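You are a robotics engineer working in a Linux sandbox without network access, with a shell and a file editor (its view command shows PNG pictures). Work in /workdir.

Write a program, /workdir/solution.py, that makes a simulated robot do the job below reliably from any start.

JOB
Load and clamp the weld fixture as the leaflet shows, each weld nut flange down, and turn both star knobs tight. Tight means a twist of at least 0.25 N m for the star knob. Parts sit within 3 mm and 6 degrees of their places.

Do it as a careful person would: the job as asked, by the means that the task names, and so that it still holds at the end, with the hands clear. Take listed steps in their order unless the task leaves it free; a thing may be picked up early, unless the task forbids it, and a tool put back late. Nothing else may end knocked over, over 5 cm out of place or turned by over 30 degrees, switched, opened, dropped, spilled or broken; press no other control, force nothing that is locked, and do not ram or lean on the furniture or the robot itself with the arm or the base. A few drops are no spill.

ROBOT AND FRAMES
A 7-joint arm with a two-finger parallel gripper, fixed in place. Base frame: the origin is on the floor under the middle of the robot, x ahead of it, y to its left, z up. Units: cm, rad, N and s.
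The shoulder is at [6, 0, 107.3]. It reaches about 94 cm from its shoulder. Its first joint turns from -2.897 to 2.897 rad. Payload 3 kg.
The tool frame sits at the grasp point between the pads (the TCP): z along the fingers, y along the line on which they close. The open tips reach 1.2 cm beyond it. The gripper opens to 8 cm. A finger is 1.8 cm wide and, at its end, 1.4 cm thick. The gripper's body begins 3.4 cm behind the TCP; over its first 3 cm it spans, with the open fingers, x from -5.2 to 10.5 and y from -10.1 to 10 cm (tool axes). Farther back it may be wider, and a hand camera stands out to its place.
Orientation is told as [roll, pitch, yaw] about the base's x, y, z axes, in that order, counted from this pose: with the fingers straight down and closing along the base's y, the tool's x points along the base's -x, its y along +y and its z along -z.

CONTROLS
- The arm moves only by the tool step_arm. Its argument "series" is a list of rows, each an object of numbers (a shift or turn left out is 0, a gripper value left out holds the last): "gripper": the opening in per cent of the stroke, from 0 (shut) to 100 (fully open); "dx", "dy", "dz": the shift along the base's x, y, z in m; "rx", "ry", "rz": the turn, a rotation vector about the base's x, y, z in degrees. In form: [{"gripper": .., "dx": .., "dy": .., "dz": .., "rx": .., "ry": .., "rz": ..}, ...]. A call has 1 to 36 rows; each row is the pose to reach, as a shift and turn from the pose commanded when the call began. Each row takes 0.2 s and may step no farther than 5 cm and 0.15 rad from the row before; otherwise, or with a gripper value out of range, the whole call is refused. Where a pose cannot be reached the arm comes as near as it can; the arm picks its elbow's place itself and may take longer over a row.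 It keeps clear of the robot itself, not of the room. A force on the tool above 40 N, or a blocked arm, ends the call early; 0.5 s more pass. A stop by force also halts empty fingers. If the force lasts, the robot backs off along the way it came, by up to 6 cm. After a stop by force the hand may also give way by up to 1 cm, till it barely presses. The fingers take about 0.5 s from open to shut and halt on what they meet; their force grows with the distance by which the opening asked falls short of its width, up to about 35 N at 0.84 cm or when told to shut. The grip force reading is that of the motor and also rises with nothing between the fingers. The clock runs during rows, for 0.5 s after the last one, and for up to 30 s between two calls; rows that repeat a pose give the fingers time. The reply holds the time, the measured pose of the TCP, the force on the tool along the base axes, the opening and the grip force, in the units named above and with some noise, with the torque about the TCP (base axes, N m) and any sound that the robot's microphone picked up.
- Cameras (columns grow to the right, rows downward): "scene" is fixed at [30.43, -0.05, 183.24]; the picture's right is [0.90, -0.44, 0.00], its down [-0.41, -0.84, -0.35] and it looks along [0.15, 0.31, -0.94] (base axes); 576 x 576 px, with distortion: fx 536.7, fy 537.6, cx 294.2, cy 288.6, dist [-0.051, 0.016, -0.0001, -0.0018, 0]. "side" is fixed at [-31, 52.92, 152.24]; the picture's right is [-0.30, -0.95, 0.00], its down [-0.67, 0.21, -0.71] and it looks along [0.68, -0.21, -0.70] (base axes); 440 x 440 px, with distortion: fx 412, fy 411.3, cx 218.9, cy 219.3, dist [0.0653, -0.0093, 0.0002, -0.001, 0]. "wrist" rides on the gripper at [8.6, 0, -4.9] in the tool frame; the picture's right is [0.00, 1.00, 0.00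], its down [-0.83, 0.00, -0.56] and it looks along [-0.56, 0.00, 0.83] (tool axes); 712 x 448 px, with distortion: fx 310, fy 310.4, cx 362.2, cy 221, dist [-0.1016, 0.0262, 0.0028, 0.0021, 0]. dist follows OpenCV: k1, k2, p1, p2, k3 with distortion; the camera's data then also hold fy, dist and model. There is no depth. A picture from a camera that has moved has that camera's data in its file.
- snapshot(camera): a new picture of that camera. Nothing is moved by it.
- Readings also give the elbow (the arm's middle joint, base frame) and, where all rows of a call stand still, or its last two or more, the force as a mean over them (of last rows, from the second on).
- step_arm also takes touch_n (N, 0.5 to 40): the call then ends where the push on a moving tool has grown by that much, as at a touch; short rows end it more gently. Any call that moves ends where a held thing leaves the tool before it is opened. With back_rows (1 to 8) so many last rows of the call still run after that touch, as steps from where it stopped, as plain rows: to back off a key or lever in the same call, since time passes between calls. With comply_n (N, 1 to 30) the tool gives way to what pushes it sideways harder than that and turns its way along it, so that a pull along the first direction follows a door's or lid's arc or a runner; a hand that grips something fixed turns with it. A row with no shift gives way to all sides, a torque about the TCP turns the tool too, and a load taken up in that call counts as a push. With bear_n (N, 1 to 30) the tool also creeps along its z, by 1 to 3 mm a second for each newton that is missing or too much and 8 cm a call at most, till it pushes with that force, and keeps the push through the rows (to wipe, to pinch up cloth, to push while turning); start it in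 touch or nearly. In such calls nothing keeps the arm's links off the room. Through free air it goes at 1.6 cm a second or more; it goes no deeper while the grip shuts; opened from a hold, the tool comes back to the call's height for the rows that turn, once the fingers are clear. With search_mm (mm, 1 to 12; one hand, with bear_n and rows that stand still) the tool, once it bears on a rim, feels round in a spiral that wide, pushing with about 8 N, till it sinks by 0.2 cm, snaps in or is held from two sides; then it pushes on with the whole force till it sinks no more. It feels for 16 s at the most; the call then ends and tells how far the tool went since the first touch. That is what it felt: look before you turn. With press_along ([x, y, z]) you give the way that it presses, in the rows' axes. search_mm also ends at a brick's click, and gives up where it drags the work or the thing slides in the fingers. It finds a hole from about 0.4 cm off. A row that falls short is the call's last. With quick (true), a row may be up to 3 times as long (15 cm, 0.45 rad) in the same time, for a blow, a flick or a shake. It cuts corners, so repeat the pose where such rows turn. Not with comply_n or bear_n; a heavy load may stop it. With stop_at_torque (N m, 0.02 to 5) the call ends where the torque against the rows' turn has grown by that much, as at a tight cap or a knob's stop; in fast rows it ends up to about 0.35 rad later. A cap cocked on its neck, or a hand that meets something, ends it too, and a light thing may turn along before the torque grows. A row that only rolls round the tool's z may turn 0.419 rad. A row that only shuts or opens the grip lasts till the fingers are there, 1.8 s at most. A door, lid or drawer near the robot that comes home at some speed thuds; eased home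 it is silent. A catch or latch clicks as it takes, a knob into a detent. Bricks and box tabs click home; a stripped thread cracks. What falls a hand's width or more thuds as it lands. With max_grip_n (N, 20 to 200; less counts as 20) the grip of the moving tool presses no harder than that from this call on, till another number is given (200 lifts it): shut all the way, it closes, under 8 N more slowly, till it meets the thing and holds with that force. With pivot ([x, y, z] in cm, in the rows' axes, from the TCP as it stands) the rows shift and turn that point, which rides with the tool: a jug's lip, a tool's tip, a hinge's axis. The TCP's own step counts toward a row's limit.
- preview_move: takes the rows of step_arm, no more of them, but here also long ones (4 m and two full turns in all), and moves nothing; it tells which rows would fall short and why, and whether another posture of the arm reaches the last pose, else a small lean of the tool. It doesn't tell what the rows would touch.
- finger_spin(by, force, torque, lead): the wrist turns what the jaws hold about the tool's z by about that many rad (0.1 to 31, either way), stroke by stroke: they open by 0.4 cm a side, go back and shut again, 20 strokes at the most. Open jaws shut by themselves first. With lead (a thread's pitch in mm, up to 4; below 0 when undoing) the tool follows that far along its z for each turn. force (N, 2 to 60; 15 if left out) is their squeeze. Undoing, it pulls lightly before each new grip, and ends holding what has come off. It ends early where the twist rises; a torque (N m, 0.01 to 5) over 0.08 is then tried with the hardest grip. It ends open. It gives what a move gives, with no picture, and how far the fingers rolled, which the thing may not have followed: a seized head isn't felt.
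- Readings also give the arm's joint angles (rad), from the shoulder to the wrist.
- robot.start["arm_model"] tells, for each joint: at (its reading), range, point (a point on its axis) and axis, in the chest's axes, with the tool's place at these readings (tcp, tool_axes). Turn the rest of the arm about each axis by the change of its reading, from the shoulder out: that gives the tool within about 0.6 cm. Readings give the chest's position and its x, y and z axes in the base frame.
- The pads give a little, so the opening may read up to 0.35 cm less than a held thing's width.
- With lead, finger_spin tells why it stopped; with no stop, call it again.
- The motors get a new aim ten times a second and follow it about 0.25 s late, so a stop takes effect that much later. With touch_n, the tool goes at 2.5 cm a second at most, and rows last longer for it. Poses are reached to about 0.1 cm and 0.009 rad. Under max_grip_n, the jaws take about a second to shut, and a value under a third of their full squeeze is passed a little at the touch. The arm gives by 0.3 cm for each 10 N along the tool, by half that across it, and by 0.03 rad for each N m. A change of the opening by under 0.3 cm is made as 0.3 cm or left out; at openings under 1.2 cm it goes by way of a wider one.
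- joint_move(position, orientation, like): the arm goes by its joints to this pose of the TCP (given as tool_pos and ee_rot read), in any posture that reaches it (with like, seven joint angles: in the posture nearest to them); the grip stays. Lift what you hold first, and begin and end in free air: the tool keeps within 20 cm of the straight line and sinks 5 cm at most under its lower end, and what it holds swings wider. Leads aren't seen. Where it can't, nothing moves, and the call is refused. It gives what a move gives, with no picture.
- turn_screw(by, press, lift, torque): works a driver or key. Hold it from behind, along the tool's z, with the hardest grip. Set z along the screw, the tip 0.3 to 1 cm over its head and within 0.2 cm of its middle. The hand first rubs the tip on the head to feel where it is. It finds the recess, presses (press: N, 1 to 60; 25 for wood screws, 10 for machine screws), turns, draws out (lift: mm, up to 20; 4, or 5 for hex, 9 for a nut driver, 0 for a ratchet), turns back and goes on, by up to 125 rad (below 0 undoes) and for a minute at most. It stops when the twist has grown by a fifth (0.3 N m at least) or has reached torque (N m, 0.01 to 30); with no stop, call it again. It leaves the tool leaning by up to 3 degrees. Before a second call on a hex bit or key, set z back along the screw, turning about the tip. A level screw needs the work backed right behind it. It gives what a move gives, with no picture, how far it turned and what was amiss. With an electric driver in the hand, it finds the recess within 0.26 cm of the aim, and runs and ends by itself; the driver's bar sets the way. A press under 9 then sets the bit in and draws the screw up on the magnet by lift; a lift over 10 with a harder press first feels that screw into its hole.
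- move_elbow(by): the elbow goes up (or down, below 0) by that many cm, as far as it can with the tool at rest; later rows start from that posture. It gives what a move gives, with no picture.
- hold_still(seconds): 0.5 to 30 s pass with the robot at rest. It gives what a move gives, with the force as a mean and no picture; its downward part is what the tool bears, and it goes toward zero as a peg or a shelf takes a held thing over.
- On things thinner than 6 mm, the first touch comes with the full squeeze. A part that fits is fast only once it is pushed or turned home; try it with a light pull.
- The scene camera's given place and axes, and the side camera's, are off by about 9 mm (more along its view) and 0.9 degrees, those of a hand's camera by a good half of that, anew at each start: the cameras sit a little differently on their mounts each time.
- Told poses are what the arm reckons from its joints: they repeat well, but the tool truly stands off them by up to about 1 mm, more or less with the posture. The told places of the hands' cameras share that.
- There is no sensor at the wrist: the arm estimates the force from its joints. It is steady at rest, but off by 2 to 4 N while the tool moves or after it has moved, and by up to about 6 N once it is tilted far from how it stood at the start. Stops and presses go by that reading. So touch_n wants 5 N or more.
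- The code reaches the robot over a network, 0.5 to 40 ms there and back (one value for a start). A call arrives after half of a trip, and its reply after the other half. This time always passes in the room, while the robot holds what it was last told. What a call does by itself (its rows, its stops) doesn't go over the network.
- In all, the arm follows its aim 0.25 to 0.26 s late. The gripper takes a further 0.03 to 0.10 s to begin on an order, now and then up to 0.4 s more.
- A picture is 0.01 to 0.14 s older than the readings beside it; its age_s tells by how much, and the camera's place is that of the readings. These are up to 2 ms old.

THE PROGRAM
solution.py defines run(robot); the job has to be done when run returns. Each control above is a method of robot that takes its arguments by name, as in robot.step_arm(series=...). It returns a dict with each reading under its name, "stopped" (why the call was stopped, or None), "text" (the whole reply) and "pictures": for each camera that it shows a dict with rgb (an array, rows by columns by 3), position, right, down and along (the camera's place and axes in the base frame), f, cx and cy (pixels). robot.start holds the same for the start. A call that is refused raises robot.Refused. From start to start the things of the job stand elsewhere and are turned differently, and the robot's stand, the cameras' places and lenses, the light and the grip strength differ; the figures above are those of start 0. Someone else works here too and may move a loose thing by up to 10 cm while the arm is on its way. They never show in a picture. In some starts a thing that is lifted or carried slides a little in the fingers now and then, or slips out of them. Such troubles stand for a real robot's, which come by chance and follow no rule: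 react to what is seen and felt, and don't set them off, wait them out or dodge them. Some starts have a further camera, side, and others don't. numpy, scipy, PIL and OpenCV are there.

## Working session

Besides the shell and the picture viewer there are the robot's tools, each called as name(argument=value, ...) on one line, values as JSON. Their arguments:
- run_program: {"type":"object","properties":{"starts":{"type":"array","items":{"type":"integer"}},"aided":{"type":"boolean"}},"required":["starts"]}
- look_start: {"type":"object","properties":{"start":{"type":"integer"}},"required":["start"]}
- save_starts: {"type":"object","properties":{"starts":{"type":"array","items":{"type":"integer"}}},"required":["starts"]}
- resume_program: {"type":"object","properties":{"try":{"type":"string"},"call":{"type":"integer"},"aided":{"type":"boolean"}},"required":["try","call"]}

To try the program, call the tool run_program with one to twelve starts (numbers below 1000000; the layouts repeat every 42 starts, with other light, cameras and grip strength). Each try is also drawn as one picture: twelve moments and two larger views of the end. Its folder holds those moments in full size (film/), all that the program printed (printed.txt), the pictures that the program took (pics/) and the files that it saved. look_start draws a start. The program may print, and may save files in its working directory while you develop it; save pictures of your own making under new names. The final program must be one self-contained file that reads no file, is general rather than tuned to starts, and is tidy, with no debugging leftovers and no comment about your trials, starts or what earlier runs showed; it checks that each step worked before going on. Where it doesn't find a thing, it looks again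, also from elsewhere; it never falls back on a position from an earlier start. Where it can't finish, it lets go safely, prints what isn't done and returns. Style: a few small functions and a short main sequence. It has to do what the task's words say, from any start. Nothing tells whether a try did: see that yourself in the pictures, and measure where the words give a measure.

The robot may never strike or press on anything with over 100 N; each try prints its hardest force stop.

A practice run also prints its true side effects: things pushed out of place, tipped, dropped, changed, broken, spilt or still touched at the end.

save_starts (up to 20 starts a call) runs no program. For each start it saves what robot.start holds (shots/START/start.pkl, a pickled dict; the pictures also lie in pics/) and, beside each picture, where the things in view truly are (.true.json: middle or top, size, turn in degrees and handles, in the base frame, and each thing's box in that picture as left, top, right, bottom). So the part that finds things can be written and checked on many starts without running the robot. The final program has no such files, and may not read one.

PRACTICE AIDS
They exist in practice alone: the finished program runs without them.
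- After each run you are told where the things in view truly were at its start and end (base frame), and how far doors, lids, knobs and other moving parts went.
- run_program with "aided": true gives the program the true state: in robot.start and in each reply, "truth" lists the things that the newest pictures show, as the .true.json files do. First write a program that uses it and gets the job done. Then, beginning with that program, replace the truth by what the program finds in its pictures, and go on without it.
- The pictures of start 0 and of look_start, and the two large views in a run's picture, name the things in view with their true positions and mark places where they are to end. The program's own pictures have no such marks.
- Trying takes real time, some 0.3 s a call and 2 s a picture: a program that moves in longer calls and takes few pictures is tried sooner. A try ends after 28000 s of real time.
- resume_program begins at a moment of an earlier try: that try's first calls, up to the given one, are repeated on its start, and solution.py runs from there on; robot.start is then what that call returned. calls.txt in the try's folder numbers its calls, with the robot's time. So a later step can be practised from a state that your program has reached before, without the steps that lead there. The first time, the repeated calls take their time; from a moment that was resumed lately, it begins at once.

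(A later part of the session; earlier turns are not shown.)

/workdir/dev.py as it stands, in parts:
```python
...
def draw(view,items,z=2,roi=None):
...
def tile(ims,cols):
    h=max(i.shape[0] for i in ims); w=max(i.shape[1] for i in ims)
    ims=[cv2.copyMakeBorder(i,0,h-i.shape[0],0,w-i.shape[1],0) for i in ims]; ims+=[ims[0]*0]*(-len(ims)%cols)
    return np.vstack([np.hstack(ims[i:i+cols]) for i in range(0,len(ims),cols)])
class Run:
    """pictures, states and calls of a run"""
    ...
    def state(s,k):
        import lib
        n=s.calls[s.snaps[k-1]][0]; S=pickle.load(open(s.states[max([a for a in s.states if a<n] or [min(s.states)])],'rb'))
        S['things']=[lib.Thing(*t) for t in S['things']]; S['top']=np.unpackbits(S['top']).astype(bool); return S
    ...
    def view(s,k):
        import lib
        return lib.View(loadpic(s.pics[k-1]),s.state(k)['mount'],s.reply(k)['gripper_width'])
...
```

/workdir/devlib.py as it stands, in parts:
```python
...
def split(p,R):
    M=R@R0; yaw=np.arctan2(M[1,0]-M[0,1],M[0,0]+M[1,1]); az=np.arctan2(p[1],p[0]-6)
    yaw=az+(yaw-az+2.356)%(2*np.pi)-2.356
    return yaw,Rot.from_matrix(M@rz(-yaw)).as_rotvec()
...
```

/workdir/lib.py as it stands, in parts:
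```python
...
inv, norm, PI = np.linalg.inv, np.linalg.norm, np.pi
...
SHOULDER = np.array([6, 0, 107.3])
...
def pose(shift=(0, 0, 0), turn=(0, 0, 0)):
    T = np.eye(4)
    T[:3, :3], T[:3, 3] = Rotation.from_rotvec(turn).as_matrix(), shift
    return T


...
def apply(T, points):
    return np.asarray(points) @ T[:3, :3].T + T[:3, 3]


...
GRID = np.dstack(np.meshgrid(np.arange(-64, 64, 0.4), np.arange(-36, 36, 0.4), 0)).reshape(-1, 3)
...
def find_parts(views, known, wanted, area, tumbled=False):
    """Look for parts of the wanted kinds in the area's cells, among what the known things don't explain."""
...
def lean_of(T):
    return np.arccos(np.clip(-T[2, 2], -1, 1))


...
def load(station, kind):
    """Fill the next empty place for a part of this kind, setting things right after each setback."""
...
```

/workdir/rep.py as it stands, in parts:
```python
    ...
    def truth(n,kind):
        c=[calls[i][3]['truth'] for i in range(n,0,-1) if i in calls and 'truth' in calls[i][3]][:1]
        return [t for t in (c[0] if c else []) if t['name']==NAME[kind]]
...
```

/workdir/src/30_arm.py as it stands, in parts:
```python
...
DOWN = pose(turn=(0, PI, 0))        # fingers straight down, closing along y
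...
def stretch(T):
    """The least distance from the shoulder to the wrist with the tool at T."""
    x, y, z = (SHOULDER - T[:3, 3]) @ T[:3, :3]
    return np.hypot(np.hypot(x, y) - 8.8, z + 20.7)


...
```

run_program(starts=[34,32,38,39,40,41,14,20], aided=true)

```text
start 34: the program ran to its end; ended at 1062 s after 496 calls; force stops 0; side effects: none; picture: runs/028_start34/film.png
truly, at the start (base frame, cm): backing block middle [13.5, 66.2, 76.0], turned 2.0 degrees; hinge pillar middle [27.0, 37.3, 74.9], turned 132.0 degrees; door stay bracket middle [58.8, 8.2, 75.9], turned -42.0 degrees; pilot pin middle [37.0, 70.9, 76.5], turned 150.0 degrees; hinge doubler middle [9.8, 41.3, 74.7], turned -119.0 degrees; angle cleat middle [61.8, 16.3, 75.2], turned -74.0 degrees; clamp strap middle [72.9, 20.3, 74.6], turned 171.0 degrees; pilot pin middle [36.4, 77.9, 76.5], turned 128.0 degrees; hinge doubler middle [9.5, 58.4, 74.7], turned -78.0 degrees; angle cleat middle [53.6, 18.4, 75.2], turned -30.0 degrees; clamp strap middle [31.2, 21.5, 74.6], turned -149.0 degrees; weld nut middle [4.8, 47.5, 74.5], turned 100.0 degrees; weld nut middle [20.6, 65.7, 74.5], turned -154.0 degrees; weld nut middle [23.6, 70.5, 74.5], turned 42.0 degrees; weld nut middle [20.2, 31.6, 74.5], turned -169.0 degrees; star knob middle [48.5, 14.6, 75.0], turned 68.0 degrees
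truly, at the end (base frame, cm): backing block middle [39.9, 40.0, 77.4], turned -45.0 degrees; hinge pillar middle [39.9, 40.0, 77.2], turned 135.0 degrees; door stay bracket middle [39.8, 40.0, 79.0], turned -45.0 degrees; pilot pin middle [32.7, 47.3, 78.3], turned 76.0 degrees; hinge doubler middle [35.8, 44.1, 77.8], turned 135.0 degrees; angle cleat middle [41.3, 33.0, 77.7], turned -45.0 degrees; clamp strap middle [51.0, 33.0, 78.8], turned -45.0 degrees; pilot pin middle [47.2, 32.7, 78.3], turned 170.0 degrees; hinge doubler middle [44.0, 35.9, 77.8], turned -45.0 degrees; angle cleat middle [33.1, 41.2, 77.7], turned -45.0 degrees; clamp strap middle [33.0, 51.1, 78.8], turned -45.0 degrees; weld nut middle [42.9, 36.9, 78.9], turned 75.0 degrees; weld nut middle [45.1, 34.8, 78.9], turned -165.0 degrees; weld nut middle [36.9, 43.0, 78.9], turned 75.0 degrees; weld nut middle [34.7, 45.2, 78.9], turned -165.0 degrees; star knob middle [33.9, 52.0, 80.4], turned 11.0 degrees
pin: the pin didn't come up
block: the block didn't come up
block: the block is not where it was
The fixture is loaded and both knobs are tight.

start 32: the program ran to its end; ended at 947 s after 438 calls; force stops 0; side effects: none; picture: runs/028_start32/film.png
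truly, at the start (base frame, cm): backing block middle [17.3, 59.4, 76.0], turned 57.0 degrees; hinge pillar middle [38.5, 26.3, 74.9], turned -46.0 degrees; door stay bracket middle [62.8, 1.4, 75.9], turned -164.0 degrees; pilot pin middle [63.1, 39.9, 76.5], turned -43.0 degrees; hinge doubler middle [23.1, 53.3, 74.7], turned 39.0 degrees; angle cleat middle [64.6, 25.0, 75.2], turned -125.0 degrees; clamp strap middle [50.7, 5.0, 74.6], turned 27.0 degrees; pilot pin middle [50.3, 55.8, 76.5], turned -154.0 degrees; hinge doubler middle [7.7, 55.3, 74.7], turned -126.0 degrees; angle cleat middle [87.1, 29.7, 75.2], turned 161.0 degrees; clamp strap middle [81.8, 5.8, 74.6], turned 115.0 degrees; weld nut middle [33.3, 52.1, 74.5], turned -86.0 degrees; weld nut middle [20.9, 43.2, 74.5], turned -81.0 degrees; weld nut middle [26.9, 70.8, 74.5], turned -157.0 degrees; weld nut middle [10.8, 64.9, 74.5], turned -27.0 degrees; star knob middle [60.5, 14.5, 75.0], turned -145.0 degrees
truly, at the end (base frame, cm): backing block middle [50.6, 36.4, 77.4], turned -45.0 degrees; hinge pillar middle [50.6, 36.4, 77.2], turned -45.0 degrees; door stay bracket middle [50.6, 36.4, 79.0], turned -45.0 degrees; pilot pin middle [57.9, 29.1, 78.3], turned -122.0 degrees; hinge doubler middle [46.5, 40.5, 77.8], turned -45.0 degrees; angle cleat middle [43.7, 37.7, 77.7], turned -45.0 degrees; clamp strap middle [43.7, 47.6, 78.8], turned -45.0 degrees; pilot pin middle [43.3, 43.7, 78.3], turned 130.0 degrees; hinge doubler middle [54.7, 32.3, 77.8], turned 135.0 degrees; angle cleat middle [51.9, 29.5, 77.7], turned -45.0 degrees; clamp strap middle [61.7, 29.4, 78.8], turned -45.0 degrees; weld nut middle [45.4, 41.6, 78.9], turned -105.0 degrees; weld nut middle [47.5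, 39.5, 78.9], turned -105.0 degrees; weld nut middle [53.6, 33.3, 78.9], turned 135.0 degrees; weld nut middle [55.7, 31.2, 78.9], turned -106.0 degrees; star knob middle [62.6, 30.3, 80.4], turned -138.0 degrees
The fixture is loaded and both knobs are tight.

start 38: the program ran to its end; ended at 1043 s after 463 calls; force stops 0; side effects: none; picture: runs/028_start38/film.png
truly, at the start (base frame, cm): backing block middle [32.2, 62.2, 76.0], turned 132.0 degrees; hinge pillar middle [32.9, 18.4, 74.9], turned -46.0 degrees; door stay bracket middle [64.6, 17.2, 75.9], turned 162.0 degrees; pilot pin middle [17.9, 61.7, 76.5], turned 120.0 degrees; hinge doubler middle [23.3, 54.5, 74.7], turned 75.0 degrees; angle cleat middle [49.7, 12.5, 75.2], turned 137.0 degrees; clamp strap middle [27.2, 38.2, 74.6], turned -146.0 degrees; pilot pin middle [43.8, 49.8, 76.5], turned 175.0 degrees; hinge doubler middle [6.9, 54.3, 74.7], turned -176.0 degrees; angle cleat middle [59.3, 36.0, 75.2], turned 123.0 degrees; clamp strap middle [73.2, 13.9, 74.6], turned -21.0 degrees; weld nut middle [14.3, 46.1, 74.5], turned 53.0 degrees; weld nut middle [28.6, 49.9, 74.5], turned 146.0 degrees; weld nut middle [16.5, 67.7, 74.5], turned -56.0 degrees; weld nut middle [40.2, 73.0, 74.5], turned -31.0 degrees; star knob middle [65.8, 6.1, 75.0], turned -77.0 degrees
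truly, at the end (base frame, cm): backing block middle [43.5, 36.4, 77.4], turned 135.0 degrees; hinge pillar middle [43.4, 36.5, 77.2], turned -45.0 degrees; door stay bracket middle [43.5, 36.4, 79.0], turned -45.0 degrees; pilot pin middle [50.7, 29.2, 78.3], turned 72.0 degrees; hinge doubler middle [39.4, 40.5, 77.8], turned 135.0 degrees; angle cleat middle [36.6, 37.8, 77.7], turned -45.0 degrees; clamp strap middle [54.6, 29.6, 78.8], turned -45.0 degrees; pilot pin middle [36.2, 43.7, 78.3], turned 130.0 degrees; hinge doubler middle [47.5, 32.3, 77.8], turned 135.0 degrees; angle cleat middle [44.9, 29.5, 77.7], turned -45.0 degrees; clamp strap middle [36.6, 47.5, 78.8], turned -45.0 degrees; weld nut middle [40.4, 39.5, 78.9], turned 15.0 degrees; weld nut middle [38.4, 41.5, 78.9], turned 135.0 degrees; weld nut middle [46.6, 33.3, 78.9], turned -106.0 degrees; weld nut middle [48.6, 31.3, 78.9], turned -105.0 degrees; star knob middle [55.5, 30.3, 80.4], turned -87.0 degrees
nut: the nut is not where it was
The fixture is loaded and both knobs are tight.

start 39: the program ran to its end; ended at 987 s after 464 calls; force stops 0; side effects: none; picture: runs/028_start39/film.png
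truly, at the start (base frame, cm): backing block middle [14.2, 44.1, 76.0], turned 78.0 degrees; hinge pillar middle [26.2, 27.7, 74.9], turned -33.0 degrees; door stay bracket middle [47.0, 7.7, 75.9], turned -76.0 degrees; pilot pin middle [7.4, 42.2, 76.5], turned -32.0 degrees; hinge doubler middle [26.7, 79.8, 74.7], turned -88.0 degrees; angle cleat middle [67.0, 10.2, 75.2], turned -166.0 degrees; clamp strap middle [51.9, 21.0, 74.6], turned 23.0 degrees; pilot pin middle [10.0, 73.0, 76.5], turned 123.0 degrees; hinge doubler middle [34.1, 70.1, 74.7], turned 27.0 degrees; angle cleat middle [60.1, -2.3, 75.2], turned -133.0 degrees; clamp strap middle [81.4, 16.9, 74.6], turned -3.0 degrees; weld nut middle [10.6, 57.6, 74.5], turned 159.0 degrees; weld nut middle [12.5, 68.9, 74.5], turned -96.0 degrees; weld nut middle [0.5, 53.3, 74.5], turned -66.0 degrees; weld nut middle [26.7, 67.5, 74.5], turned 106.0 degrees; star knob middle [51.2, 12.9, 75.0], turned 47.0 degrees
truly, at the end (base frame, cm): backing block middle [40.0, 40.0, 77.4], turned -45.0 degrees; hinge pillar middle [39.9, 40.0, 77.2], turned -45.0 degrees; door stay bracket middle [39.9, 40.0, 79.0], turned -45.0 degrees; pilot pin middle [32.7, 47.3, 78.3], turned -48.0 degrees; hinge doubler middle [44.1, 35.9, 77.8], turned 135.0 degrees; angle cleat middle [41.2, 33.1, 77.7], turned -45.0 degrees; clamp strap middle [33.1, 51.1, 78.8], turned -45.0 degrees; pilot pin middle [47.2, 32.7, 78.3], turned 79.0 degrees; hinge doubler middle [35.8, 44.1, 77.8], turned -45.0 degrees; angle cleat middle [33.0, 41.3, 77.7], turned -45.0 degrees; clamp strap middle [51.1, 33.0, 78.8], turned -45.0 degrees; weld nut middle [36.8, 43.0, 78.9], turned 135.0 degrees; weld nut middle [42.9, 36.9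, 78.9], turned -105.0 degrees; weld nut middle [45.1, 34.8, 78.9], turned -105.0 degrees; weld nut middle [34.8, 45.1, 78.9], turned 15.0 degrees; star knob middle [33.9, 52.0, 80.4], turned 125.0 degrees
nut: a move stopped in row 3: the held thing left the tool
cleat: the cleat didn't come up
The fixture is loaded and both knobs are tight.

start 40: the program ran to its end; ended at 211 s after 105 calls; force stops 0; side effects: none; picture: runs/028_start40/film.png
truly, at the start (base frame, cm): backing block middle [70.7, 38.8, 76.0], turned -159.0 degrees; hinge pillar middle [29.6, 17.0, 74.9], turned -84.0 degrees; door stay bracket middle [31.9, -4.3, 75.9], turned -151.0 degrees; pilot pin middle [49.7, 24.5, 76.5], turned -101.0 degrees; hinge doubler middle [41.4, 28.7, 74.7], turned -78.0 degrees; angle cleat middle [57.5, -14.4, 75.2], turned -17.0 degrees; clamp strap middle [44.8, -29.4, 74.6], turned 28.0 degrees; pilot pin middle [63.6, 32.9, 76.5], turned 127.0 degrees; hinge doubler middle [36.9, 56.7, 74.7], turned -133.0 degrees; angle cleat middle [62.7, -20.8, 75.2], turned 140.0 degrees; clamp strap middle [49.4, -16.1, 74.6], turned 175.0 degrees; weld nut middle [38.4, -1.7, 74.5], turned 152.0 degrees; weld nut middle [62.1, 24.8, 74.5], turned 61.0 degrees; weld nut middle [37.1, 36.9, 74.5], turned -14.0 degrees; weld nut middle [35.4, 49.9, 74.5], turned 103.0 degrees; star knob middle [31.9, -22.9, 75.0], turned -113.0 degrees
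truly, at the end (base frame, cm): backing block middle [51.5, 5.1, 77.4], turned 90.0 degrees; hinge pillar middle [33.4, 21.3, 74.9], turned -85.0 degrees; door stay bracket middle [31.9, -4.3, 75.9], turned -151.0 degrees; pilot pin middle [51.5, 15.4, 78.3], turned -108.0 degrees; hinge doubler middle [41.4, 28.7, 74.7], turned -78.0 degrees; angle cleat middle [57.5, -14.4, 75.2], turned -17.0 degrees; clamp strap middle [44.8, -29.4, 74.6], turned 28.0 degrees; pilot pin middle [51.5, -5.3, 78.3], turned 98.0 degrees; hinge doubler middle [36.9, 56.7, 74.7], turned -133.0 degrees; angle cleat middle [62.7, -20.8, 75.2], turned 140.0 degrees; clamp strap middle [49.4, -16.1, 74.6], turned 175.0 degrees; weld nut middle [38.4, -1.7, 74.5], turned 152.0 degrees; weld nut middle [62.1, 24.8, 74.5], turned 61.0 degrees; weld nut middle [37.1, 36.9, 74.5], turned -14.0 degrees; weld nut middle [35.4, 49.9, 74.5], turned 103.0 degrees; star knob middle [31.9, -22.9, 75.0], turned -113.0 degrees
pillar: the pillar is not where it was
pillar: the arm can't get up
pillar: the arm can't get up
pillar: the arm can't get up
pillar: the arm can't get up
pillar: the arm can't get up
pillar: the arm can't get up
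pillar: the arm can't get up
pillar: the arm can't get up
pillar: the arm can't get up
pillar: the arm can't get up
pillar: the arm can't get up
pillar: the arm can't get up
pillar: the arm can't get up
pillar: the arm can't get up
pillar: the arm can't get up
Stopped, because a pillar could not be loaded. Not done: pillar, doubler, doubler, nut, nut, nut, nut, bracket, cleat, cleat, strap, strap, knob, knob.

start 41: the program ran to its end; ended at 991 s after 440 calls; force stops 0; side effects: none; picture: runs/028_start41/film.png
truly, at the start (base frame, cm): backing block middle [48.3, 54.8, 76.0], turned -52.0 degrees; hinge pillar middle [36.2, 31.2, 74.9], turned -48.0 degrees; door stay bracket middle [65.2, 7.8, 75.9], turned -68.0 degrees; pilot pin middle [17.3, 69.5, 76.5], turned 160.0 degrees; hinge doubler middle [14.5, 49.8, 74.7], turned 9.0 degrees; angle cleat middle [63.0, 19.3, 75.2], turned 127.0 degrees; clamp strap middle [55.6, 19.5, 74.6], turned 47.0 degrees; pilot pin middle [31.0, 25.4, 76.5], turned 67.0 degrees; hinge doubler middle [-0.2, 72.3, 74.7], turned -89.0 degrees; angle cleat middle [71.3, 33.7, 75.2], turned 117.0 degrees; clamp strap middle [61.7, 30.0, 74.6], turned 44.0 degrees; weld nut middle [0.2, 61.4, 74.5], turned -55.0 degrees; weld nut middle [18.0, 57.1, 74.5], turned 169.0 degrees; weld nut middle [37.1, 81.5, 74.5], turned 76.0 degrees; weld nut middle [18.1, 78.4, 74.5], turned -42.0 degrees; star knob middle [54.5, 3.7, 75.0], turned -21.0 degrees
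truly, at the end (base frame, cm): backing block middle [43.5, 43.5, 77.4], turned -45.0 degrees; hinge pillar middle [43.5, 43.6, 77.2], turned -45.0 degrees; door stay bracket middle [43.5, 43.6, 79.0], turned -45.0 degrees; pilot pin middle [50.7, 36.2, 78.3], turned 145.0 degrees; hinge doubler middle [39.4, 47.6, 77.8], turned -45.0 degrees; angle cleat middle [36.6, 44.8, 77.7], turned -45.0 degrees; clamp strap middle [54.7, 36.6, 78.8], turned -45.0 degrees; pilot pin middle [36.2, 50.8, 78.3], turned 113.0 degrees; hinge doubler middle [47.6, 39.4, 77.8], turned 135.0 degrees; angle cleat middle [44.9, 36.6, 77.7], turned -45.0 degrees; clamp strap middle [36.5, 54.7, 78.8], turned -46.0 degrees; weld nut middle [46.6, 40.5, 78.9], turned -105.0 degrees; weld nut middle [38.3, 48.6, 78.9], turned 135.0 degrees; weld nut middle [48.6, 38.3, 78.9], turned 15.0 degrees; weld nut middle [40.5, 46.5, 78.9], turned -105.0 degrees; star knob middle [55.5, 37.4, 80.4], turned -9.0 degrees
The fixture is loaded and both knobs are tight.

start 14: the program ran to its end; ended at 1305 s after 549 calls; force stops 2, the hardest at 40 N; side effects: none; picture: runs/028_start14/film.png
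truly, at the start (base frame, cm): backing block middle [40.4, 28.7, 76.0], turned 112.0 degrees; hinge pillar middle [40.3, -8.1, 74.9], turned -92.0 degrees; door stay bracket middle [54.9, -30.9, 75.9], turned 86.0 degrees; pilot pin middle [48.1, 13.1, 76.5], turned -105.0 degrees; hinge doubler middle [60.8, 27.0, 74.7], turned 47.0 degrees; angle cleat middle [46.5, -57.1, 75.2], turned 113.0 degrees; clamp strap middle [41.4, -49.3, 74.6], turned -115.0 degrees; pilot pin middle [63.9, -10.4, 76.5], turned 18.0 degrees; hinge doubler middle [50.1, 27.6, 74.7], turned -22.0 degrees; angle cleat middle [34.3, -37.8, 75.2], turned -68.0 degrees; clamp strap middle [46.7, -35.5, 74.6], turned -174.0 degrees; weld nut middle [65.9, 11.1, 74.5], turned 90.0 degrees; weld nut middle [30.7, -9.1, 74.5], turned -43.0 degrees; weld nut middle [60.3, 11.8, 74.5], turned -23.0 degrees; weld nut middle [36.5, 18.4, 74.5], turned -24.0 degrees; star knob middle [29.8, -29.4, 75.0], turned -150.0 degrees
truly, at the end (base frame, cm): backing block middle [51.5, -10.0, 77.4], turned 90.0 degrees; hinge pillar middle [51.5, -10.0, 77.2], turned -90.0 degrees; door stay bracket middle [51.5, -9.9, 79.0], turned -90.0 degrees; pilot pin middle [51.5, 0.3, 78.3], turned -100.0 degrees; hinge doubler middle [51.5, -15.9, 77.8], turned 90.0 degrees; angle cleat middle [47.5, -15.8, 77.7], turned -89.0 degrees; clamp strap middle [54.5, -22.7, 78.8], turned -90.0 degrees; pilot pin middle [51.5, -20.3, 78.3], turned 15.0 degrees; hinge doubler middle [51.5, -4.2, 77.8], turned -90.0 degrees; angle cleat middle [47.6, -4.2, 77.7], turned -90.0 degrees; clamp strap middle [54.6, 2.8, 78.8], turned -90.0 degrees; weld nut middle [51.6, -17.3, 78.9], turned 30.0 degrees; weld nut middle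 [51.5, -2.8, 78.9], turned -30.0 degrees; weld nut middle [51.5, -14.3, 78.9], turned -90.0 degrees; weld nut middle [51.5, -5.7, 78.9], turned -90.0 degrees; star knob middle [55.7, 2.8, 80.4], turned -55.0 degrees
pillar: the way down to the pillar is blocked
pillar: the way down to the pillar is blocked
pillar: the way down to the pillar is blocked
pillar: the way down to the pillar is blocked
pillar: the way down to the pillar is blocked
The fixture is loaded and both knobs are tight.

start 20: the program ran to its end; ended at 1292 s after 555 calls; force stops 0; side effects: none; picture: runs/028_start20/film.png
truly, at the start (base frame, cm): backing block middle [26.1, 65.2, 76.0], turned 53.0 degrees; hinge pillar middle [34.1, 43.5, 74.9], turned -43.0 degrees; door stay bracket middle [70.0, 28.3, 75.9], turned 178.0 degrees; pilot pin middle [21.1, 42.5, 76.5], turned 94.0 degrees; hinge doubler middle [34.8, 76.7, 74.7], turned -138.0 degrees; angle cleat middle [57.2, 31.3, 75.2], turned -31.0 degrees; clamp strap middle [61.0, 52.4, 74.6], turned 48.0 degrees; pilot pin middle [14.8, 79.6, 76.5], turned -138.0 degrees; hinge doubler middle [2.6, 63.1, 74.7], turned -46.0 degrees; angle cleat middle [68.0, 1.9, 75.2], turned 125.0 degrees; clamp strap middle [55.5, 19.1, 74.6], turned 37.0 degrees; weld nut middle [16.0, 67.9, 74.5], turned 78.0 degrees; weld nut middle [22.5, 74.6, 74.5], turned 95.0 degrees; weld nut middle [26.7, 40.3, 74.5], turned 33.0 degrees; weld nut middle [24.1, 58.4, 74.5], turned 26.0 degrees; star knob middle [39.1, 26.5, 75.0], turned -57.0 degrees
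truly, at the end (base frame, cm): backing block middle [47.0, 47.0, 77.4], turned -45.0 degrees; hinge pillar middle [47.0, 47.1, 77.2], turned -45.0 degrees; door stay bracket middle [47.0, 47.0, 79.0], turned -45.0 degrees; pilot pin middle [39.7, 54.3, 78.3], turned 115.0 degrees; hinge doubler middle [51.1, 43.0, 77.8], turned 135.0 degrees; angle cleat middle [48.3, 40.2, 77.7], turned -48.0 degrees; clamp strap middle [58.2, 40.1, 78.8], turned -45.0 degrees; pilot pin middle [54.3, 39.8, 78.3], turned -137.0 degrees; hinge doubler middle [42.8, 51.1, 77.8], turned -45.0 degrees; angle cleat middle [40.1, 48.3, 77.7], turned -45.0 degrees; clamp strap middle [40.1, 58.3, 78.8], turned -46.0 degrees; weld nut middle [52.2, 41.9, 78.9], turned 15.0 degrees; weld nut middle [50.0, 44.0, 78.9], turned 75.0 degrees; weld nut middle [43.9, 50.1, 78.9], turned 15.0 degrees; weld nut middle [41.8, 52.2, 78.9], turned 14.0 degrees; star knob middle [40.9, 59.0, 80.4], turned 5.0 degrees
pin: the pin didn't come up
The fixture is loaded and both knobs are tight.
```

```bash
cd /workdir && python rep.py 028_start34 028_start38 028_start39 028_start20 028_start32 028_start41| cut -c1-500; python - <<'E'
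from dev import *
R=Run('028_start40')
for n,c,k,o in R.calls[62:80]:
    if c!='snapshot': print(n,c,len(k.get('series',[])),o['tool_pos'],np.round(o['ee_rot'],2),np.round(o['joint angles'],2),o['gripper_width'],(o['stopped'] or '')[:40])
print(R.calls[76][3]['text'][:900].split('truth')[0])
E
sed -n '/===== pillar/,/===== doubler/p' runs/028_start14/log.txt | grep -v "seed\|review\|gone" | cut -c1-170
```

```text
## runs/028_start34 495/91 The fixture is loaded and both knobs are tight.

 42/15 pin: [16]! the pin didn't come up @-29,24,9; [19]saw pin 0.54 @-26,23,0.8 t101 m0; [19]fetch up-0.2 c0.7; [23]saw pin 0.66 @-48,-13,0.8 t101 m0; [23]fetch up-0.2 c1.6; [29]inhand 0.37 slid [0.24, 0.05, 0.02, -1.83, 0.65];
 101/30 block: [31]! the block didn't come up @-37,-0,8; [35]refit 0.6 s0.22; [35]! the block is not where it was @-38,1,8;
 136/41 pillar: [41]fetch up1.0 c1.4;
 226/63 nut: [69]inhand 0.59 slid [0.07, 0.05, 0.08, -0.22, 0.78];
## runs/028_start38 462/79 The fixture is loaded and both knobs are tight.

 148/39 nut: [44]refit 0.9 s0.16; [44]! the nut is not where it was @-23,13,6;
 243/63 strap: [65]inhand 0.45 slid [0.29, 0.01, 0.01, 0.46, 0.86];
 256/66 strap: [66]fetch up1.0 c1.9; [72]inhand 0.21 slid [0.07, 0.01, 0.28, -0.64, 0.8];
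 373/76 knob: [78]inhand 0.54 slid [0.06, 0.01, 0.02, -1.75, 0.77];
## runs/028_start39 463/79 The fixture is loaded and both knobs are tight.

 47/15 pin: [17]inhand 0.49 slid [0.18, 0.06, 0.32, 9.12, 0.51];
 85/24 doubler: [26]inhand 0.45 slid [0.15, 0.06, -0.0, 0.18, 0.56];
 164/43 nut: [44]! a move stopped in row @-32,-16,10;
 203/53 cleat: [54]! the cleat didn't come up @43,-16,7;
 261/67 strap: [69]inhand 0.38 slid [0.06, 0.06, 0.22, 0.28, 0.84];
## runs/028_start20 554/103 The fixture is loaded and both knobs are tight.

 40/15 pin: [16]refit 0.4 s0.63; [16]! the pin didn't come up @-46,0,9; [19]saw pin 0.69 @-50,1,0.9 t99 m0; [19]fetch up-0.2 c0.6; [23]saw pin 0.69 @-32,-14,0.9 t99 m0; [23]fetch up-0.1 c0.1; [27]saw pin 0.67 @-27,-18,0.9 t100 m0; [27]fetch up-0.2 c0.6; [31]saw pin 0.71 @-20,-17,0.9 t97 m0; [31]fetch up-0.1 c1.3; [35]saw pin 0.57 @-18,-17,0.9 t103 m0; [35]fetch up-0.2 c0.4; [39]saw pin 0.67 @-29,-17,0.9 t103 m0; [39]fetch up-0.2 c1.2;
 178/49 pillar: [51]inhand 0.08 slid [0.01, 0.01, 0.63, 0.1, 0.61];
 190/52 doubler: [54]inhand 0.32 slid [-0.05, 0.01, 0.25, -0.26, 0.65];
 202/55 doubler: [61]inhand 0.47 slid [0.11, 0.03, 0.07, -0.18, 0.56];
 243/65 nut: [67]inhand 0.38 slid [0.03, 0.01, 0.31, -0.14, 0.82];
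 255/68 nut: [70]inhand 0.5 slid [0.08, 0.01, 0.08, -0.48, 0.84];
 267/71 nut: [73]inhand 0.45 slid [0.07, 0.01, 0.09, -0.12, 0.83];
 348/90 strap: [96]inhand 0.52 slid [0.04, 0.01, 0.15, -0.44, 0.84];
## runs/028_start32 437/71 The fixture is loaded and both knobs are tight.

 198/52 cleat: [52]fetch up1.0 c2.8;
## runs/028_start41 439/71 The fixture is loaded and both knobs are tight.

 149/39 nut: [39]fetch up1.0 c1.3;
 180/46 bracket: [48]inhand 0.41 slid [0.16, 0.01, 0.04, -0.03, 0.58];
63 step_arm 6 [58.66, 41.91, 79.37] [ 0.  0. -1.] [ 0.8   0.77 -0.14  1.69  0.16  0.69  1.58] 3.99 
64 step_arm 11 [58.75, 41.97, 76.34] [ 0.  0. -1.] [ 0.79  0.83 -0.13  1.66  0.16  0.65  1.58] 3.99 
65 step_arm 1 [58.76, 41.97, 76.36] [ 0.  0. -1.] [ 0.79  0.83 -0.13  1.66  0.16  0.65  1.58] 4.69 
66 step_arm 2 [58.84, 41.9, 81.33] [ 0.  0. -1.] [ 0.8   0.73 -0.15  1.7   0.15  0.72  1.58] 4.69 
67 step_arm 9 [54.39, 42.91, 92.22] [ 0.    0.05 -0.22] [ 0.73  0.47 -0.01  1.8   0.06  0.89  0.9 ] 7.99 
69 step_arm 12 [56.28, 37.9, 92.1] [0.   0.04 0.97] [ 0.51  0.44  0.15  1.86 -0.09  0.9  -0.26] 7.99 
71 step_arm 11 [61.49, 37.93, 92.14] [0.   0.05 2.17] [ 0.37  0.56  0.28  1.7  -0.24  0.92 -1.41] 7.99 
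73 step_arm 17 [58.92, 42.03, 81.76] [-0.    0.   -2.55] [ 0.23  0.8   0.51  1.67 -0.51  0.8  -2.76] 4.19 
74 move_elbow 0 [58.9, 41.95, 81.67] [-0.    0.   -2.55] [ 0.32  0.77  0.4   1.68 -0.4   0.77 -2.83] 4.19 
76 step_arm 12 [58.81, 41.83, 76.55] [-0.    0.   -2.55] [ 0.34  0.87  0.36  1.66 -0.44  0.7  -2.81] 4.19 
77 step_arm 1 [58.81, 41.82, 76.64] [-0.    0.   -2.55] [ 0.34  0.87  0.37  1.66 -0.44  0.7  -2.81] 2.97 
78 step_arm 1 [58.81, 41.82, 76.64] [-0.    0.   -2.55] [ 0.34  0.87  0.37  1.66 -0.44  0.7  -2.81] 2.97 
79 step_arm 2 [58.76, 41.76, 81.59] [-0.    0.   -2.55] [ 0.31  0.77  0.41  1.69 -0.41  0.77 -2.82] 2.97 
80 step_arm 18 [51.6, 5.18, 84.78] [-0.    0.    1.57] [ 0.1   0.18  0.01  2.54 -0.02  0.42 -1.45] 2.97 
t: 176.9
tool_pos: [58.81, 41.82, 76.64]
ee_rot: [-0.002, 0.002, -2.55]
wrist_force: [0.3, -1.1, -0.4]
mean force: [0.37, -1.29, -0.39]
ft_torque: [0.12, -0.03, 0.16]
gripper_width: 2.97
gripper_force: 18.6
joint angles: [0.34, 0.867, 0.367, 1.656, -0.436, 0.698, -2.806]
elbow: [32.41, 12.51, 121.9]
joints allow a turn about the tool's z of: [5.585, -1.047]
chest position: [0.01, -0.01, 107.3]
chest axes: [[1.0, 0.0, 0.0], [0.0, 1.0, 0.0], [0.0, 0.0, 1.0]]
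71/21 ===== pillar t 162.40 q [-0.52 0.26 0.28 2.51 -0.19 0.39 -1.64]
71/21 fetch pillar [-1.85 -11.24 0.05] 1.00 0.66 [-0.25 0.02 -0.97] 0.70
74/22 refit [-0.57 0.70 0.04] [-0.49 -0.04 -0.09] 0.38 lean 0.25
77/22 grip 3.60 3.56 20.00
81/22 set down [17.60 -15.20 2.42] [-0.20 0.00 -0.98] 2.74 [0.05 -0.02 -0.03] 
92/25 fetch pillar [8.54 -19.21 0.56] 0.98 0.28 [0.13 0.21 -0.97] 0.70
94/26 refit [0.03 -0.02 0.14] [0.11 -0.02 0.05] 0.80 lean 0.25
95/26 SETBACK the way down to the pillar is blocked 234.10 [8.56 -19.63 3.85] 4.29 stopped in row 10: the force on the tool changed by as much as was asked; the commanded
103/29 fetch pillar [8.54 -19.23 0.65] 0.97 0.23 [0.13 0.23 -0.96] 0.70
106/30 refit [0.03 0.00 0.04] [0.34 -0.02 0.05] 0.82 lean 0.27
107/30 SETBACK the way down to the pillar is blocked 279.60 [8.54 -19.68 3.85] 4.32 stopped in row 10: the force on the tool changed by as much as was asked; the commande
117/33 fetch pillar [8.57 -19.24 0.71] 0.97 0.45 [0.06 0.23 -0.97] 0.70
120/34 refit [0.01 0.01 -0.00] [0.36 0.04 -0.03] 0.82 lean 0.24
121/34 SETBACK the way down to the pillar is blocked 327.10 [7.58 -20.15 3.79] 4.29 stopped in row 11: the force on the tool passed its limit at 40 N (the readings are fr
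131/37 fetch pillar [8.57 -19.21 0.70] 0.97 0.26 [0.10 0.23 -0.97] 0.70
134/38 refit [-0.02 0.02 0.02] [0.40 0.02 0.00] 0.83 lean 0.26
135/38 SETBACK the way down to the pillar is blocked 372.80 [8.90 -19.56 3.83] 4.29 stopped in row 10: the force on the tool passed its limit at 40 N (the readings are fr
145/41 fetch pillar [8.58 -19.22 0.70] 0.97 0.38 [0.21 0.23 -0.95] 0.70
148/42 refit [0.01 0.05 0.00] [0.35 0.01 -0.02] 0.80 lean 0.31
149/42 SETBACK the way down to the pillar is blocked 422.30 [8.71 -19.58 3.95] 4.29 stopped in row 10: the force on the tool changed by as much as was asked; the commande
159/45 fetch pillar [8.60 -19.22 0.67] 0.97 0.36 [0.09 0.23 -0.97] 0.70
162/46 refit [0.01 0.04 0.03] [0.45 -0.05 -0.05] 0.82 lean 0.25
165/46 grip 3.60 3.56 19.40
169/46 set down [16.00 -13.60 2.26] [0.10 0.00 -1.00] -0.60 [-0.04 0.07 0.01] 
179/50 refit [-0.06 -0.05 0.04] [0.24 0.19 -0.09] 0.84 lean 0.01
182/50 grip 3.60 3.56 20.20
185/51 inhand [0.03 0.01 0.04] 0.67 [0.02 0.01 0.04] -0.10 0.67 [-0.02 0.00 0.79]
185/51 fixture [-0.01 -0.01 -0.03] room 0.30
186/51 insert [0.01 0.07 1.72] 3.60 stopped in row 21: the force on the tool changed by as much as was ask
187/51 search [0.08 -0.01 -0.01] 3.60 539.60 stopped in row 3: it sank and bears again, or is held from t
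190/52 check [0.03 -0.04 0.09] [0.30 0.08 0.26] 0.78
190/52 ===== doubler t 541.50 q [-0.43 0.24 0.20 2.51 -0.12 0.40 -1.70]
```

```bash
cd /workdir && python - <<'E'
from dev import *
R=Run('028_start40')
for n,c,k,o in R.calls[84:96]:
    if c!='snapshot': print(n,c,len(k.get('series',[])),o['tool_pos'],np.round(o['ee_rot'],2),np.round(o['joint angles'],2),o['gripper_width'],(o['stopped'] or '')[:40],'\n   ',[ (round(r['dx']*100,1),round(r['dy']*100,1),round(r['dz']*100,1),round(r['rz'])) for r in k.get('series',[])][::2])
for i in (88,89,90): print([l[:400] for l in R.calls[i][3]['text'].split('truth')[0].splitlines()[11:]])
E
tail -n +22 runs/028_start40/log.txt | head -14 | cut -c1-200
```

```text
86 step_arm 9 [29.73, 17.08, 80.8] [0.   0.   1.66] [ 2.37  0.48 -1.37  2.91  1.33  0.49 -1.94] 4.79  
    [(-0.0, 0.0, -0.0, 0), (-6.3, 3.4, -0.0, 2), (-12.5, 6.8, -0.0, 3), (-18.7, 10.2, -0.0, 5), (-21.8, 11.9, -2.2, 5)]
87 move_elbow 0 [29.73, 17.1, 80.78] [0.   0.   1.67] [ 2.18  0.17 -1.29  2.97  0.91  0.2  -1.67] 4.79  
    []
89 step_arm 2 [29.78, 17.12, 85.04] [ 0.   -0.    1.66] [ 2.79  0.46 -1.87  2.98  1.    0.53 -1.71] 4.79  
    [(0.0, 0.0, 2.1, 0)]
90 step_arm 11 [29.76, 17.13, 86.06] [0.   0.   1.66] [ 2.84  0.52 -1.92  2.98  1.    0.6  -1.7 ] 4.79  
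    [(0.0, 0.0, 3.7, 0), (0.0, 0.0, 11.1, 0), (0.0, 0.0, 18.6, 0), (3.1, 2.2, 22.3, 0), (9.1, 6.6, 22.3, 0), (15.2, 10.9, 22.3, 0)]
91 step_arm 11 [29.76, 17.16, 86.26] [0.   0.   1.66] [ 2.85  0.53 -1.93  2.98  0.99  0.61 -1.7 ] 4.79  
    [(0.0, 0.0, 3.5, 0), (0.0, 0.0, 10.6, 0), (0.0, 0.0, 17.7, 0), (3.0, 2.2, 21.2, 0), (9.1, 6.6, 21.2, 0), (15.2, 10.9, 21.2, 0)]
92 step_arm 11 [29.76, 17.16, 86.25] [0.   0.   1.66] [ 2.85  0.53 -1.93  2.98  0.99  0.61 -1.7 ] 4.79  
    [(0.0, 0.0, 3.5, 0), (0.0, 0.0, 10.5, 0), (0.0, 0.0, 17.5, 0), (3.0, 2.2, 21.0, 0), (9.1, 6.6, 21.0, 0), (15.2, 10.9, 21.0, 0)]
93 step_arm 11 [29.76, 17.16, 86.25] [0.   0.   1.66] [ 2.85  0.53 -1.93  2.98  0.99  0.61 -1.7 ] 4.79  
    [(0.0, 0.0, 3.5, 0), (0.0, 0.0, 10.5, 0), (0.0, 0.0, 17.5, 0), (3.0, 2.2, 21.0, 0), (9.1, 6.6, 21.0, 0), (15.2, 10.9, 21.0, 0)]
94 step_arm 11 [29.76, 17.16, 86.25] [0.   0.   1.66] [ 2.85  0.53 -1.93  2.98  0.99  0.61 -1.7 ] 4.79  
    [(0.0, 0.0, 3.5, 0), (0.0, 0.0, 10.5, 0), (0.0, 0.0, 17.5, 0), (3.0, 2.2, 21.0, 0), (9.1, 6.6, 21.0, 0), (15.2, 10.9, 21.0, 0)]
95 step_arm 11 [29.76, 17.16, 86.25] [0.   0.   1.66] [ 2.85  0.53 -1.93  2.98  0.99  0.61 -1.7 ] 4.79  
    [(0.0, 0.0, 3.5, 0), (0.0, 0.0, 10.5, 0), (0.0, 0.0, 17.5, 0), (3.0, 2.2, 21.0, 0), (9.1, 6.6, 21.0, 0), (15.2, 10.9, 21.0, 0)]
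96 step_arm 11 [29.76, 17.16, 86.25] [0.   0.   1.66] [ 2.85  0.53 -1.93  2.98  0.99  0.61 -1.7 ] 4.79  
    [(0.0, 0.0, 3.5, 0), (0.0, 0.0, 10.5, 0), (0.0, 0.0, 17.5, 0), (3.0, 2.2, 21.0, 0), (9.1, 6.6, 21.0, 0), (15.2, 10.9, 21.0, 0)]
['chest axes: [[1.0, 0.0, 0.0], [0.0, 1.0, 0.0], [0.0, 0.0, 1.0]]']
['chest position: [0.01, -0.01, 107.3]', 'chest axes: [[1.0, 0.0, 0.0], [0.0, 1.0, 0.0], [0.0, 0.0, 1.0]]']
['chest position: [0.01, -0.01, 107.3]', 'chest axes: [[1.0, 0.0, 0.0], [0.0, 1.0, 0.0], [0.0, 0.0, 1.0]]']
38/14 inhand [-0.02 -0.00 -0.02] 0.82 [-0.05 -0.00 -0.03] -0.47 0.85 [-0.00 0.00 0.98]
38/14 fixture [-0.09 -0.02 -0.05] room 0.27
39/14 insert [-0.02 0.04 1.73] 1.12 stopped in row 23: the force on the tool changed by as much as was ask
40/14 search [0.03 -0.08 -0.00] 1.12 95.00 stopped in row 3: it sank and bears again, or is held from t
43/15 check [-0.03 -0.07 0.02] [0.09 0.60 -0.01] 0.74
43/15 ===== pin t 97.10 q [0.12 0.24 0.19 2.47 -0.11 0.44 -1.17]
45/16 refit [-0.01 0.24 0.04] [0.01 -0.09 -0.00] 0.79 lean 0.00
48/16 grip 1.12 1.16 45.00
51/17 inhand [0.04 -0.03 0.05] 0.25 [0.10 -0.01 0.08] -0.00 0.60 [-0.02 0.00 1.00]
51/17 fixture [0.05 -0.03 -0.03] room 0.37
52/17 insert [-0.06 0.03 1.68] 1.12 stopped in row 23: the force on the tool changed by as much as was ask
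53/17 search [-0.08 -0.13 -0.07] 1.12 124.90 stopped in row 3: it sank and bears again, or is held from t
56/18 check [-0.03 -0.04 0.03] [0.23 0.05 20.10] 0.75
56/18 ===== block t 126.90 q [-0.27 0.18 0.15 2.55 -0.06 0.39 -1.65]
```

```bash
cd /workdir && python - <<'E'
from tfind import *
R=Run('028_start14'); ims=[]
for k in (22,25,26): print(k,[(t['centre'],t['tilt'],t['yaw']) for t in R.truth(k) if 'pillar' in t['name']])
print([l[:150] for l in R.log if l.split()[0].endswith('/25')])
S=R.state(25); views=[R.view(j) for j in (23,24,25)]
known=[t for t in S['things'] if t.kind!='pillar']; F=known[0].pose
p=np.array(R.truth(25)[[('pillar' in t['name']) for t in R.truth(25)].index(True)]['centre']); area=S['top']&(norm((apply(F,GRID)-p)[:,:2],axis=1)<22)
f=find_parts(views,known,['pillar'],area,True); t=f[0]; print(t.middle,t.pose[2,:3])
ims=[draw(R.view(22),[(t.shape,[x for x in S['things'] if x.kind=='pillar'][0].pose)],1)]+[draw(R.view(k),[(t.shape,t.pose)],1) for k in (23,24,26)]
cv2.imwrite('v/a.png',tile(ims,2))
E
```

```text
22 [([40.0, 0.8, 74.9], 0, -92.0)]
25 [([32.1, -18.6, 75.6], 13, -65.0)]
26 [([32.1, -18.6, 75.6], 13, -65.0)]
['92/25 seed steel [11.62 -17.68 0.60] pillar 0.84 [32.17 -18.61 75.49] 11.96', '92/25 review [35.74 -26.16 75.62] missing []', '92/25 fetch pillar [8.54 -19.21 0.56] 0.98 0.28 [0.13 0.21 -0.97] 0.70']
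[ 32.16950807 -18.608076    75.47847176] [0.00199669 0.12363432 0.99232584]
```

View /workdir/v/a.png

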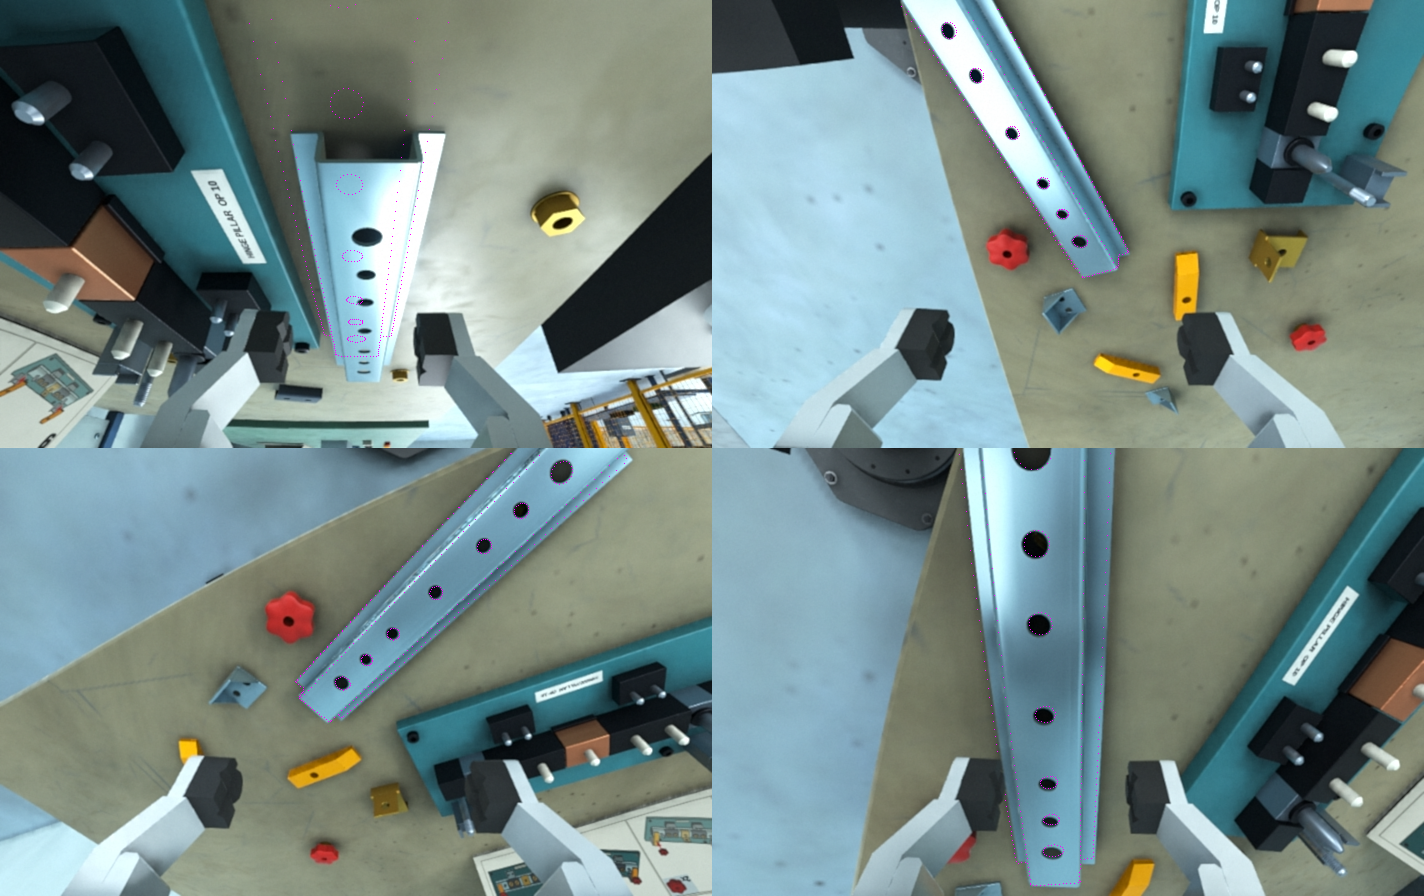

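```bash
cd /workdir && python - <<'E'
from tfind import *
rows=[]
for d in sorted(glob.glob('runs/02[3-8]_*')):
    try: C=pickle.load(open(d+'/calls.pkl','rb'))
    except: continue
    prev=None
    for n,c,k,o in C:
        if 'joint angles' not in o: continue
        T=pose(o['tool_pos'],Rotation.from_euler('xyz',o['ee_rot']).as_rotvec())@DOWN; q=o['joint angles']
        if c=='step_arm' and len(k['series'])>3: rows.append((stretch(T),q[2],q[3],q[4],norm((T[:3,3]-SHOULDER)[:2]),T[2,3],lean_of(T)))
r=np.array(rows)
for a,b in zip([0,22,24,26,28,30,32,34,37,40,50,60],[22,24,26,28,30,32,34,37,40,50,60,80]):
    m=r[(r[:,0]>a)&(r[:,0]<=b)]
    if len(m): print(a,b,len(m),'|q3| pct',np.percentile(abs(m[:,1]),[10,50,90,100]).round(2),'q4',np.percentile(m[:,2],[10,50,100]).round(2),'r',m[:,4].min().round(),'z',np.percentile(m[:,5],[0,50,100]).round())
W=pickle.load(open('layouts.pkl','rb'))
print(sorted((round(norm((T[:3,3]-SHOULDER)[:2]),1),s,k) for s in range(42) for k,T in W[s]['parts'])[:25])
E
```

```text
0 22 29 |q3| pct [0.63 1.92 1.93 1.93] q4 [2.96 2.98 3.04] r 26.0 z [76. 86. 92.]
22 24 8 |q3| pct [0.37 0.41 0.64 0.65] q4 [2.83 2.95 2.96] r 29.0 z [76. 92. 92.]
24 26 15 |q3| pct [0.09 0.37 0.64 0.66] q4 [2.83 2.89 2.94] r 32.0 z [77. 81. 82.]
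26 28 16 |q3| pct [0.01 0.05 0.38 0.6 ] q4 [2.83 2.86 2.88] r 32.0 z [75. 81. 92.]
28 30 25 |q3| pct [0.01 0.13 0.48 0.66] q4 [2.76 2.79 2.82] r 35.0 z [75. 81. 93.]
30 32 28 |q3| pct [0.05 0.26 0.57 0.8 ] q4 [2.7  2.73 2.75] r 33.0 z [76. 81. 98.]
32 34 59 |q3| pct [0.04 0.21 0.8  2.02] q4 [2.28 2.65 2.7 ] r 39.0 z [76. 84. 93.]
34 37 103 |q3| pct [0.04 0.24 0.63 2.2 ] q4 [2.54 2.58 2.64] r 37.0 z [ 75.  81. 103.]
37 40 213 |q3| pct [0.03 0.21 0.5  2.16] q4 [2.44 2.49 2.54] r 35.0 z [ 75.  82. 109.]
40 50 1540 |q3| pct [0.04 0.2  0.42 1.22] q4 [2.11 2.22 2.44] r 39.0 z [ 75.  82. 109.]
50 60 2058 |q3| pct [0.03 0.2  0.4  2.11] q4 [1.68 1.87 2.08] r 50.0 z [ 75.  82. 109.]
60 80 714 |q3| pct [0.07 0.2  0.4  1.3 ] q4 [0.89 1.42 1.64] r 50.0 z [ 75.  81. 107.]
[(np.float64(26.3), 14, 'nut'), (np.float64(26.3), 40, 'bracket'), (np.float64(29.1), 40, 'pillar'), (np.float64(29.3), 31, 'pillar'), (np.float64(31.4), 17, 'nut'), (np.float64(32.2), 10, 'nut'), (np.float64(32.4), 40, 'nut'), (np.float64(32.6), 38, 'pillar'), (np.float64(33.0), 34, 'strap'), (np.float64(33.1), 22, 'strap'), (np.float64(33.3), 29, 'nut'), (np.float64(33.6), 15, 'pillar'), (np.float64(33.7), 2, 'nut'), (np.float64(34.1), 15, 'nut'), (np.float64(34.2), 26, 'pillar'), (np.float64(34.3), 39, 'pillar'), (np.float64(34.4), 12, 'pin'), (np.float64(34.6), 26, 'nut'), (np.float64(34.6), 34, 'nut'), (np.float64(34.6), 40, 'knob'), (np.float64(34.9), 18, 'pillar'), (np.float64(35.0), 33, 'knob'), (np.float64(35.2), 14, 'pillar'), (np.float64(35.3), 17, 'cleat'), (np.float64(35.3), 27, 'doubler')]
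```

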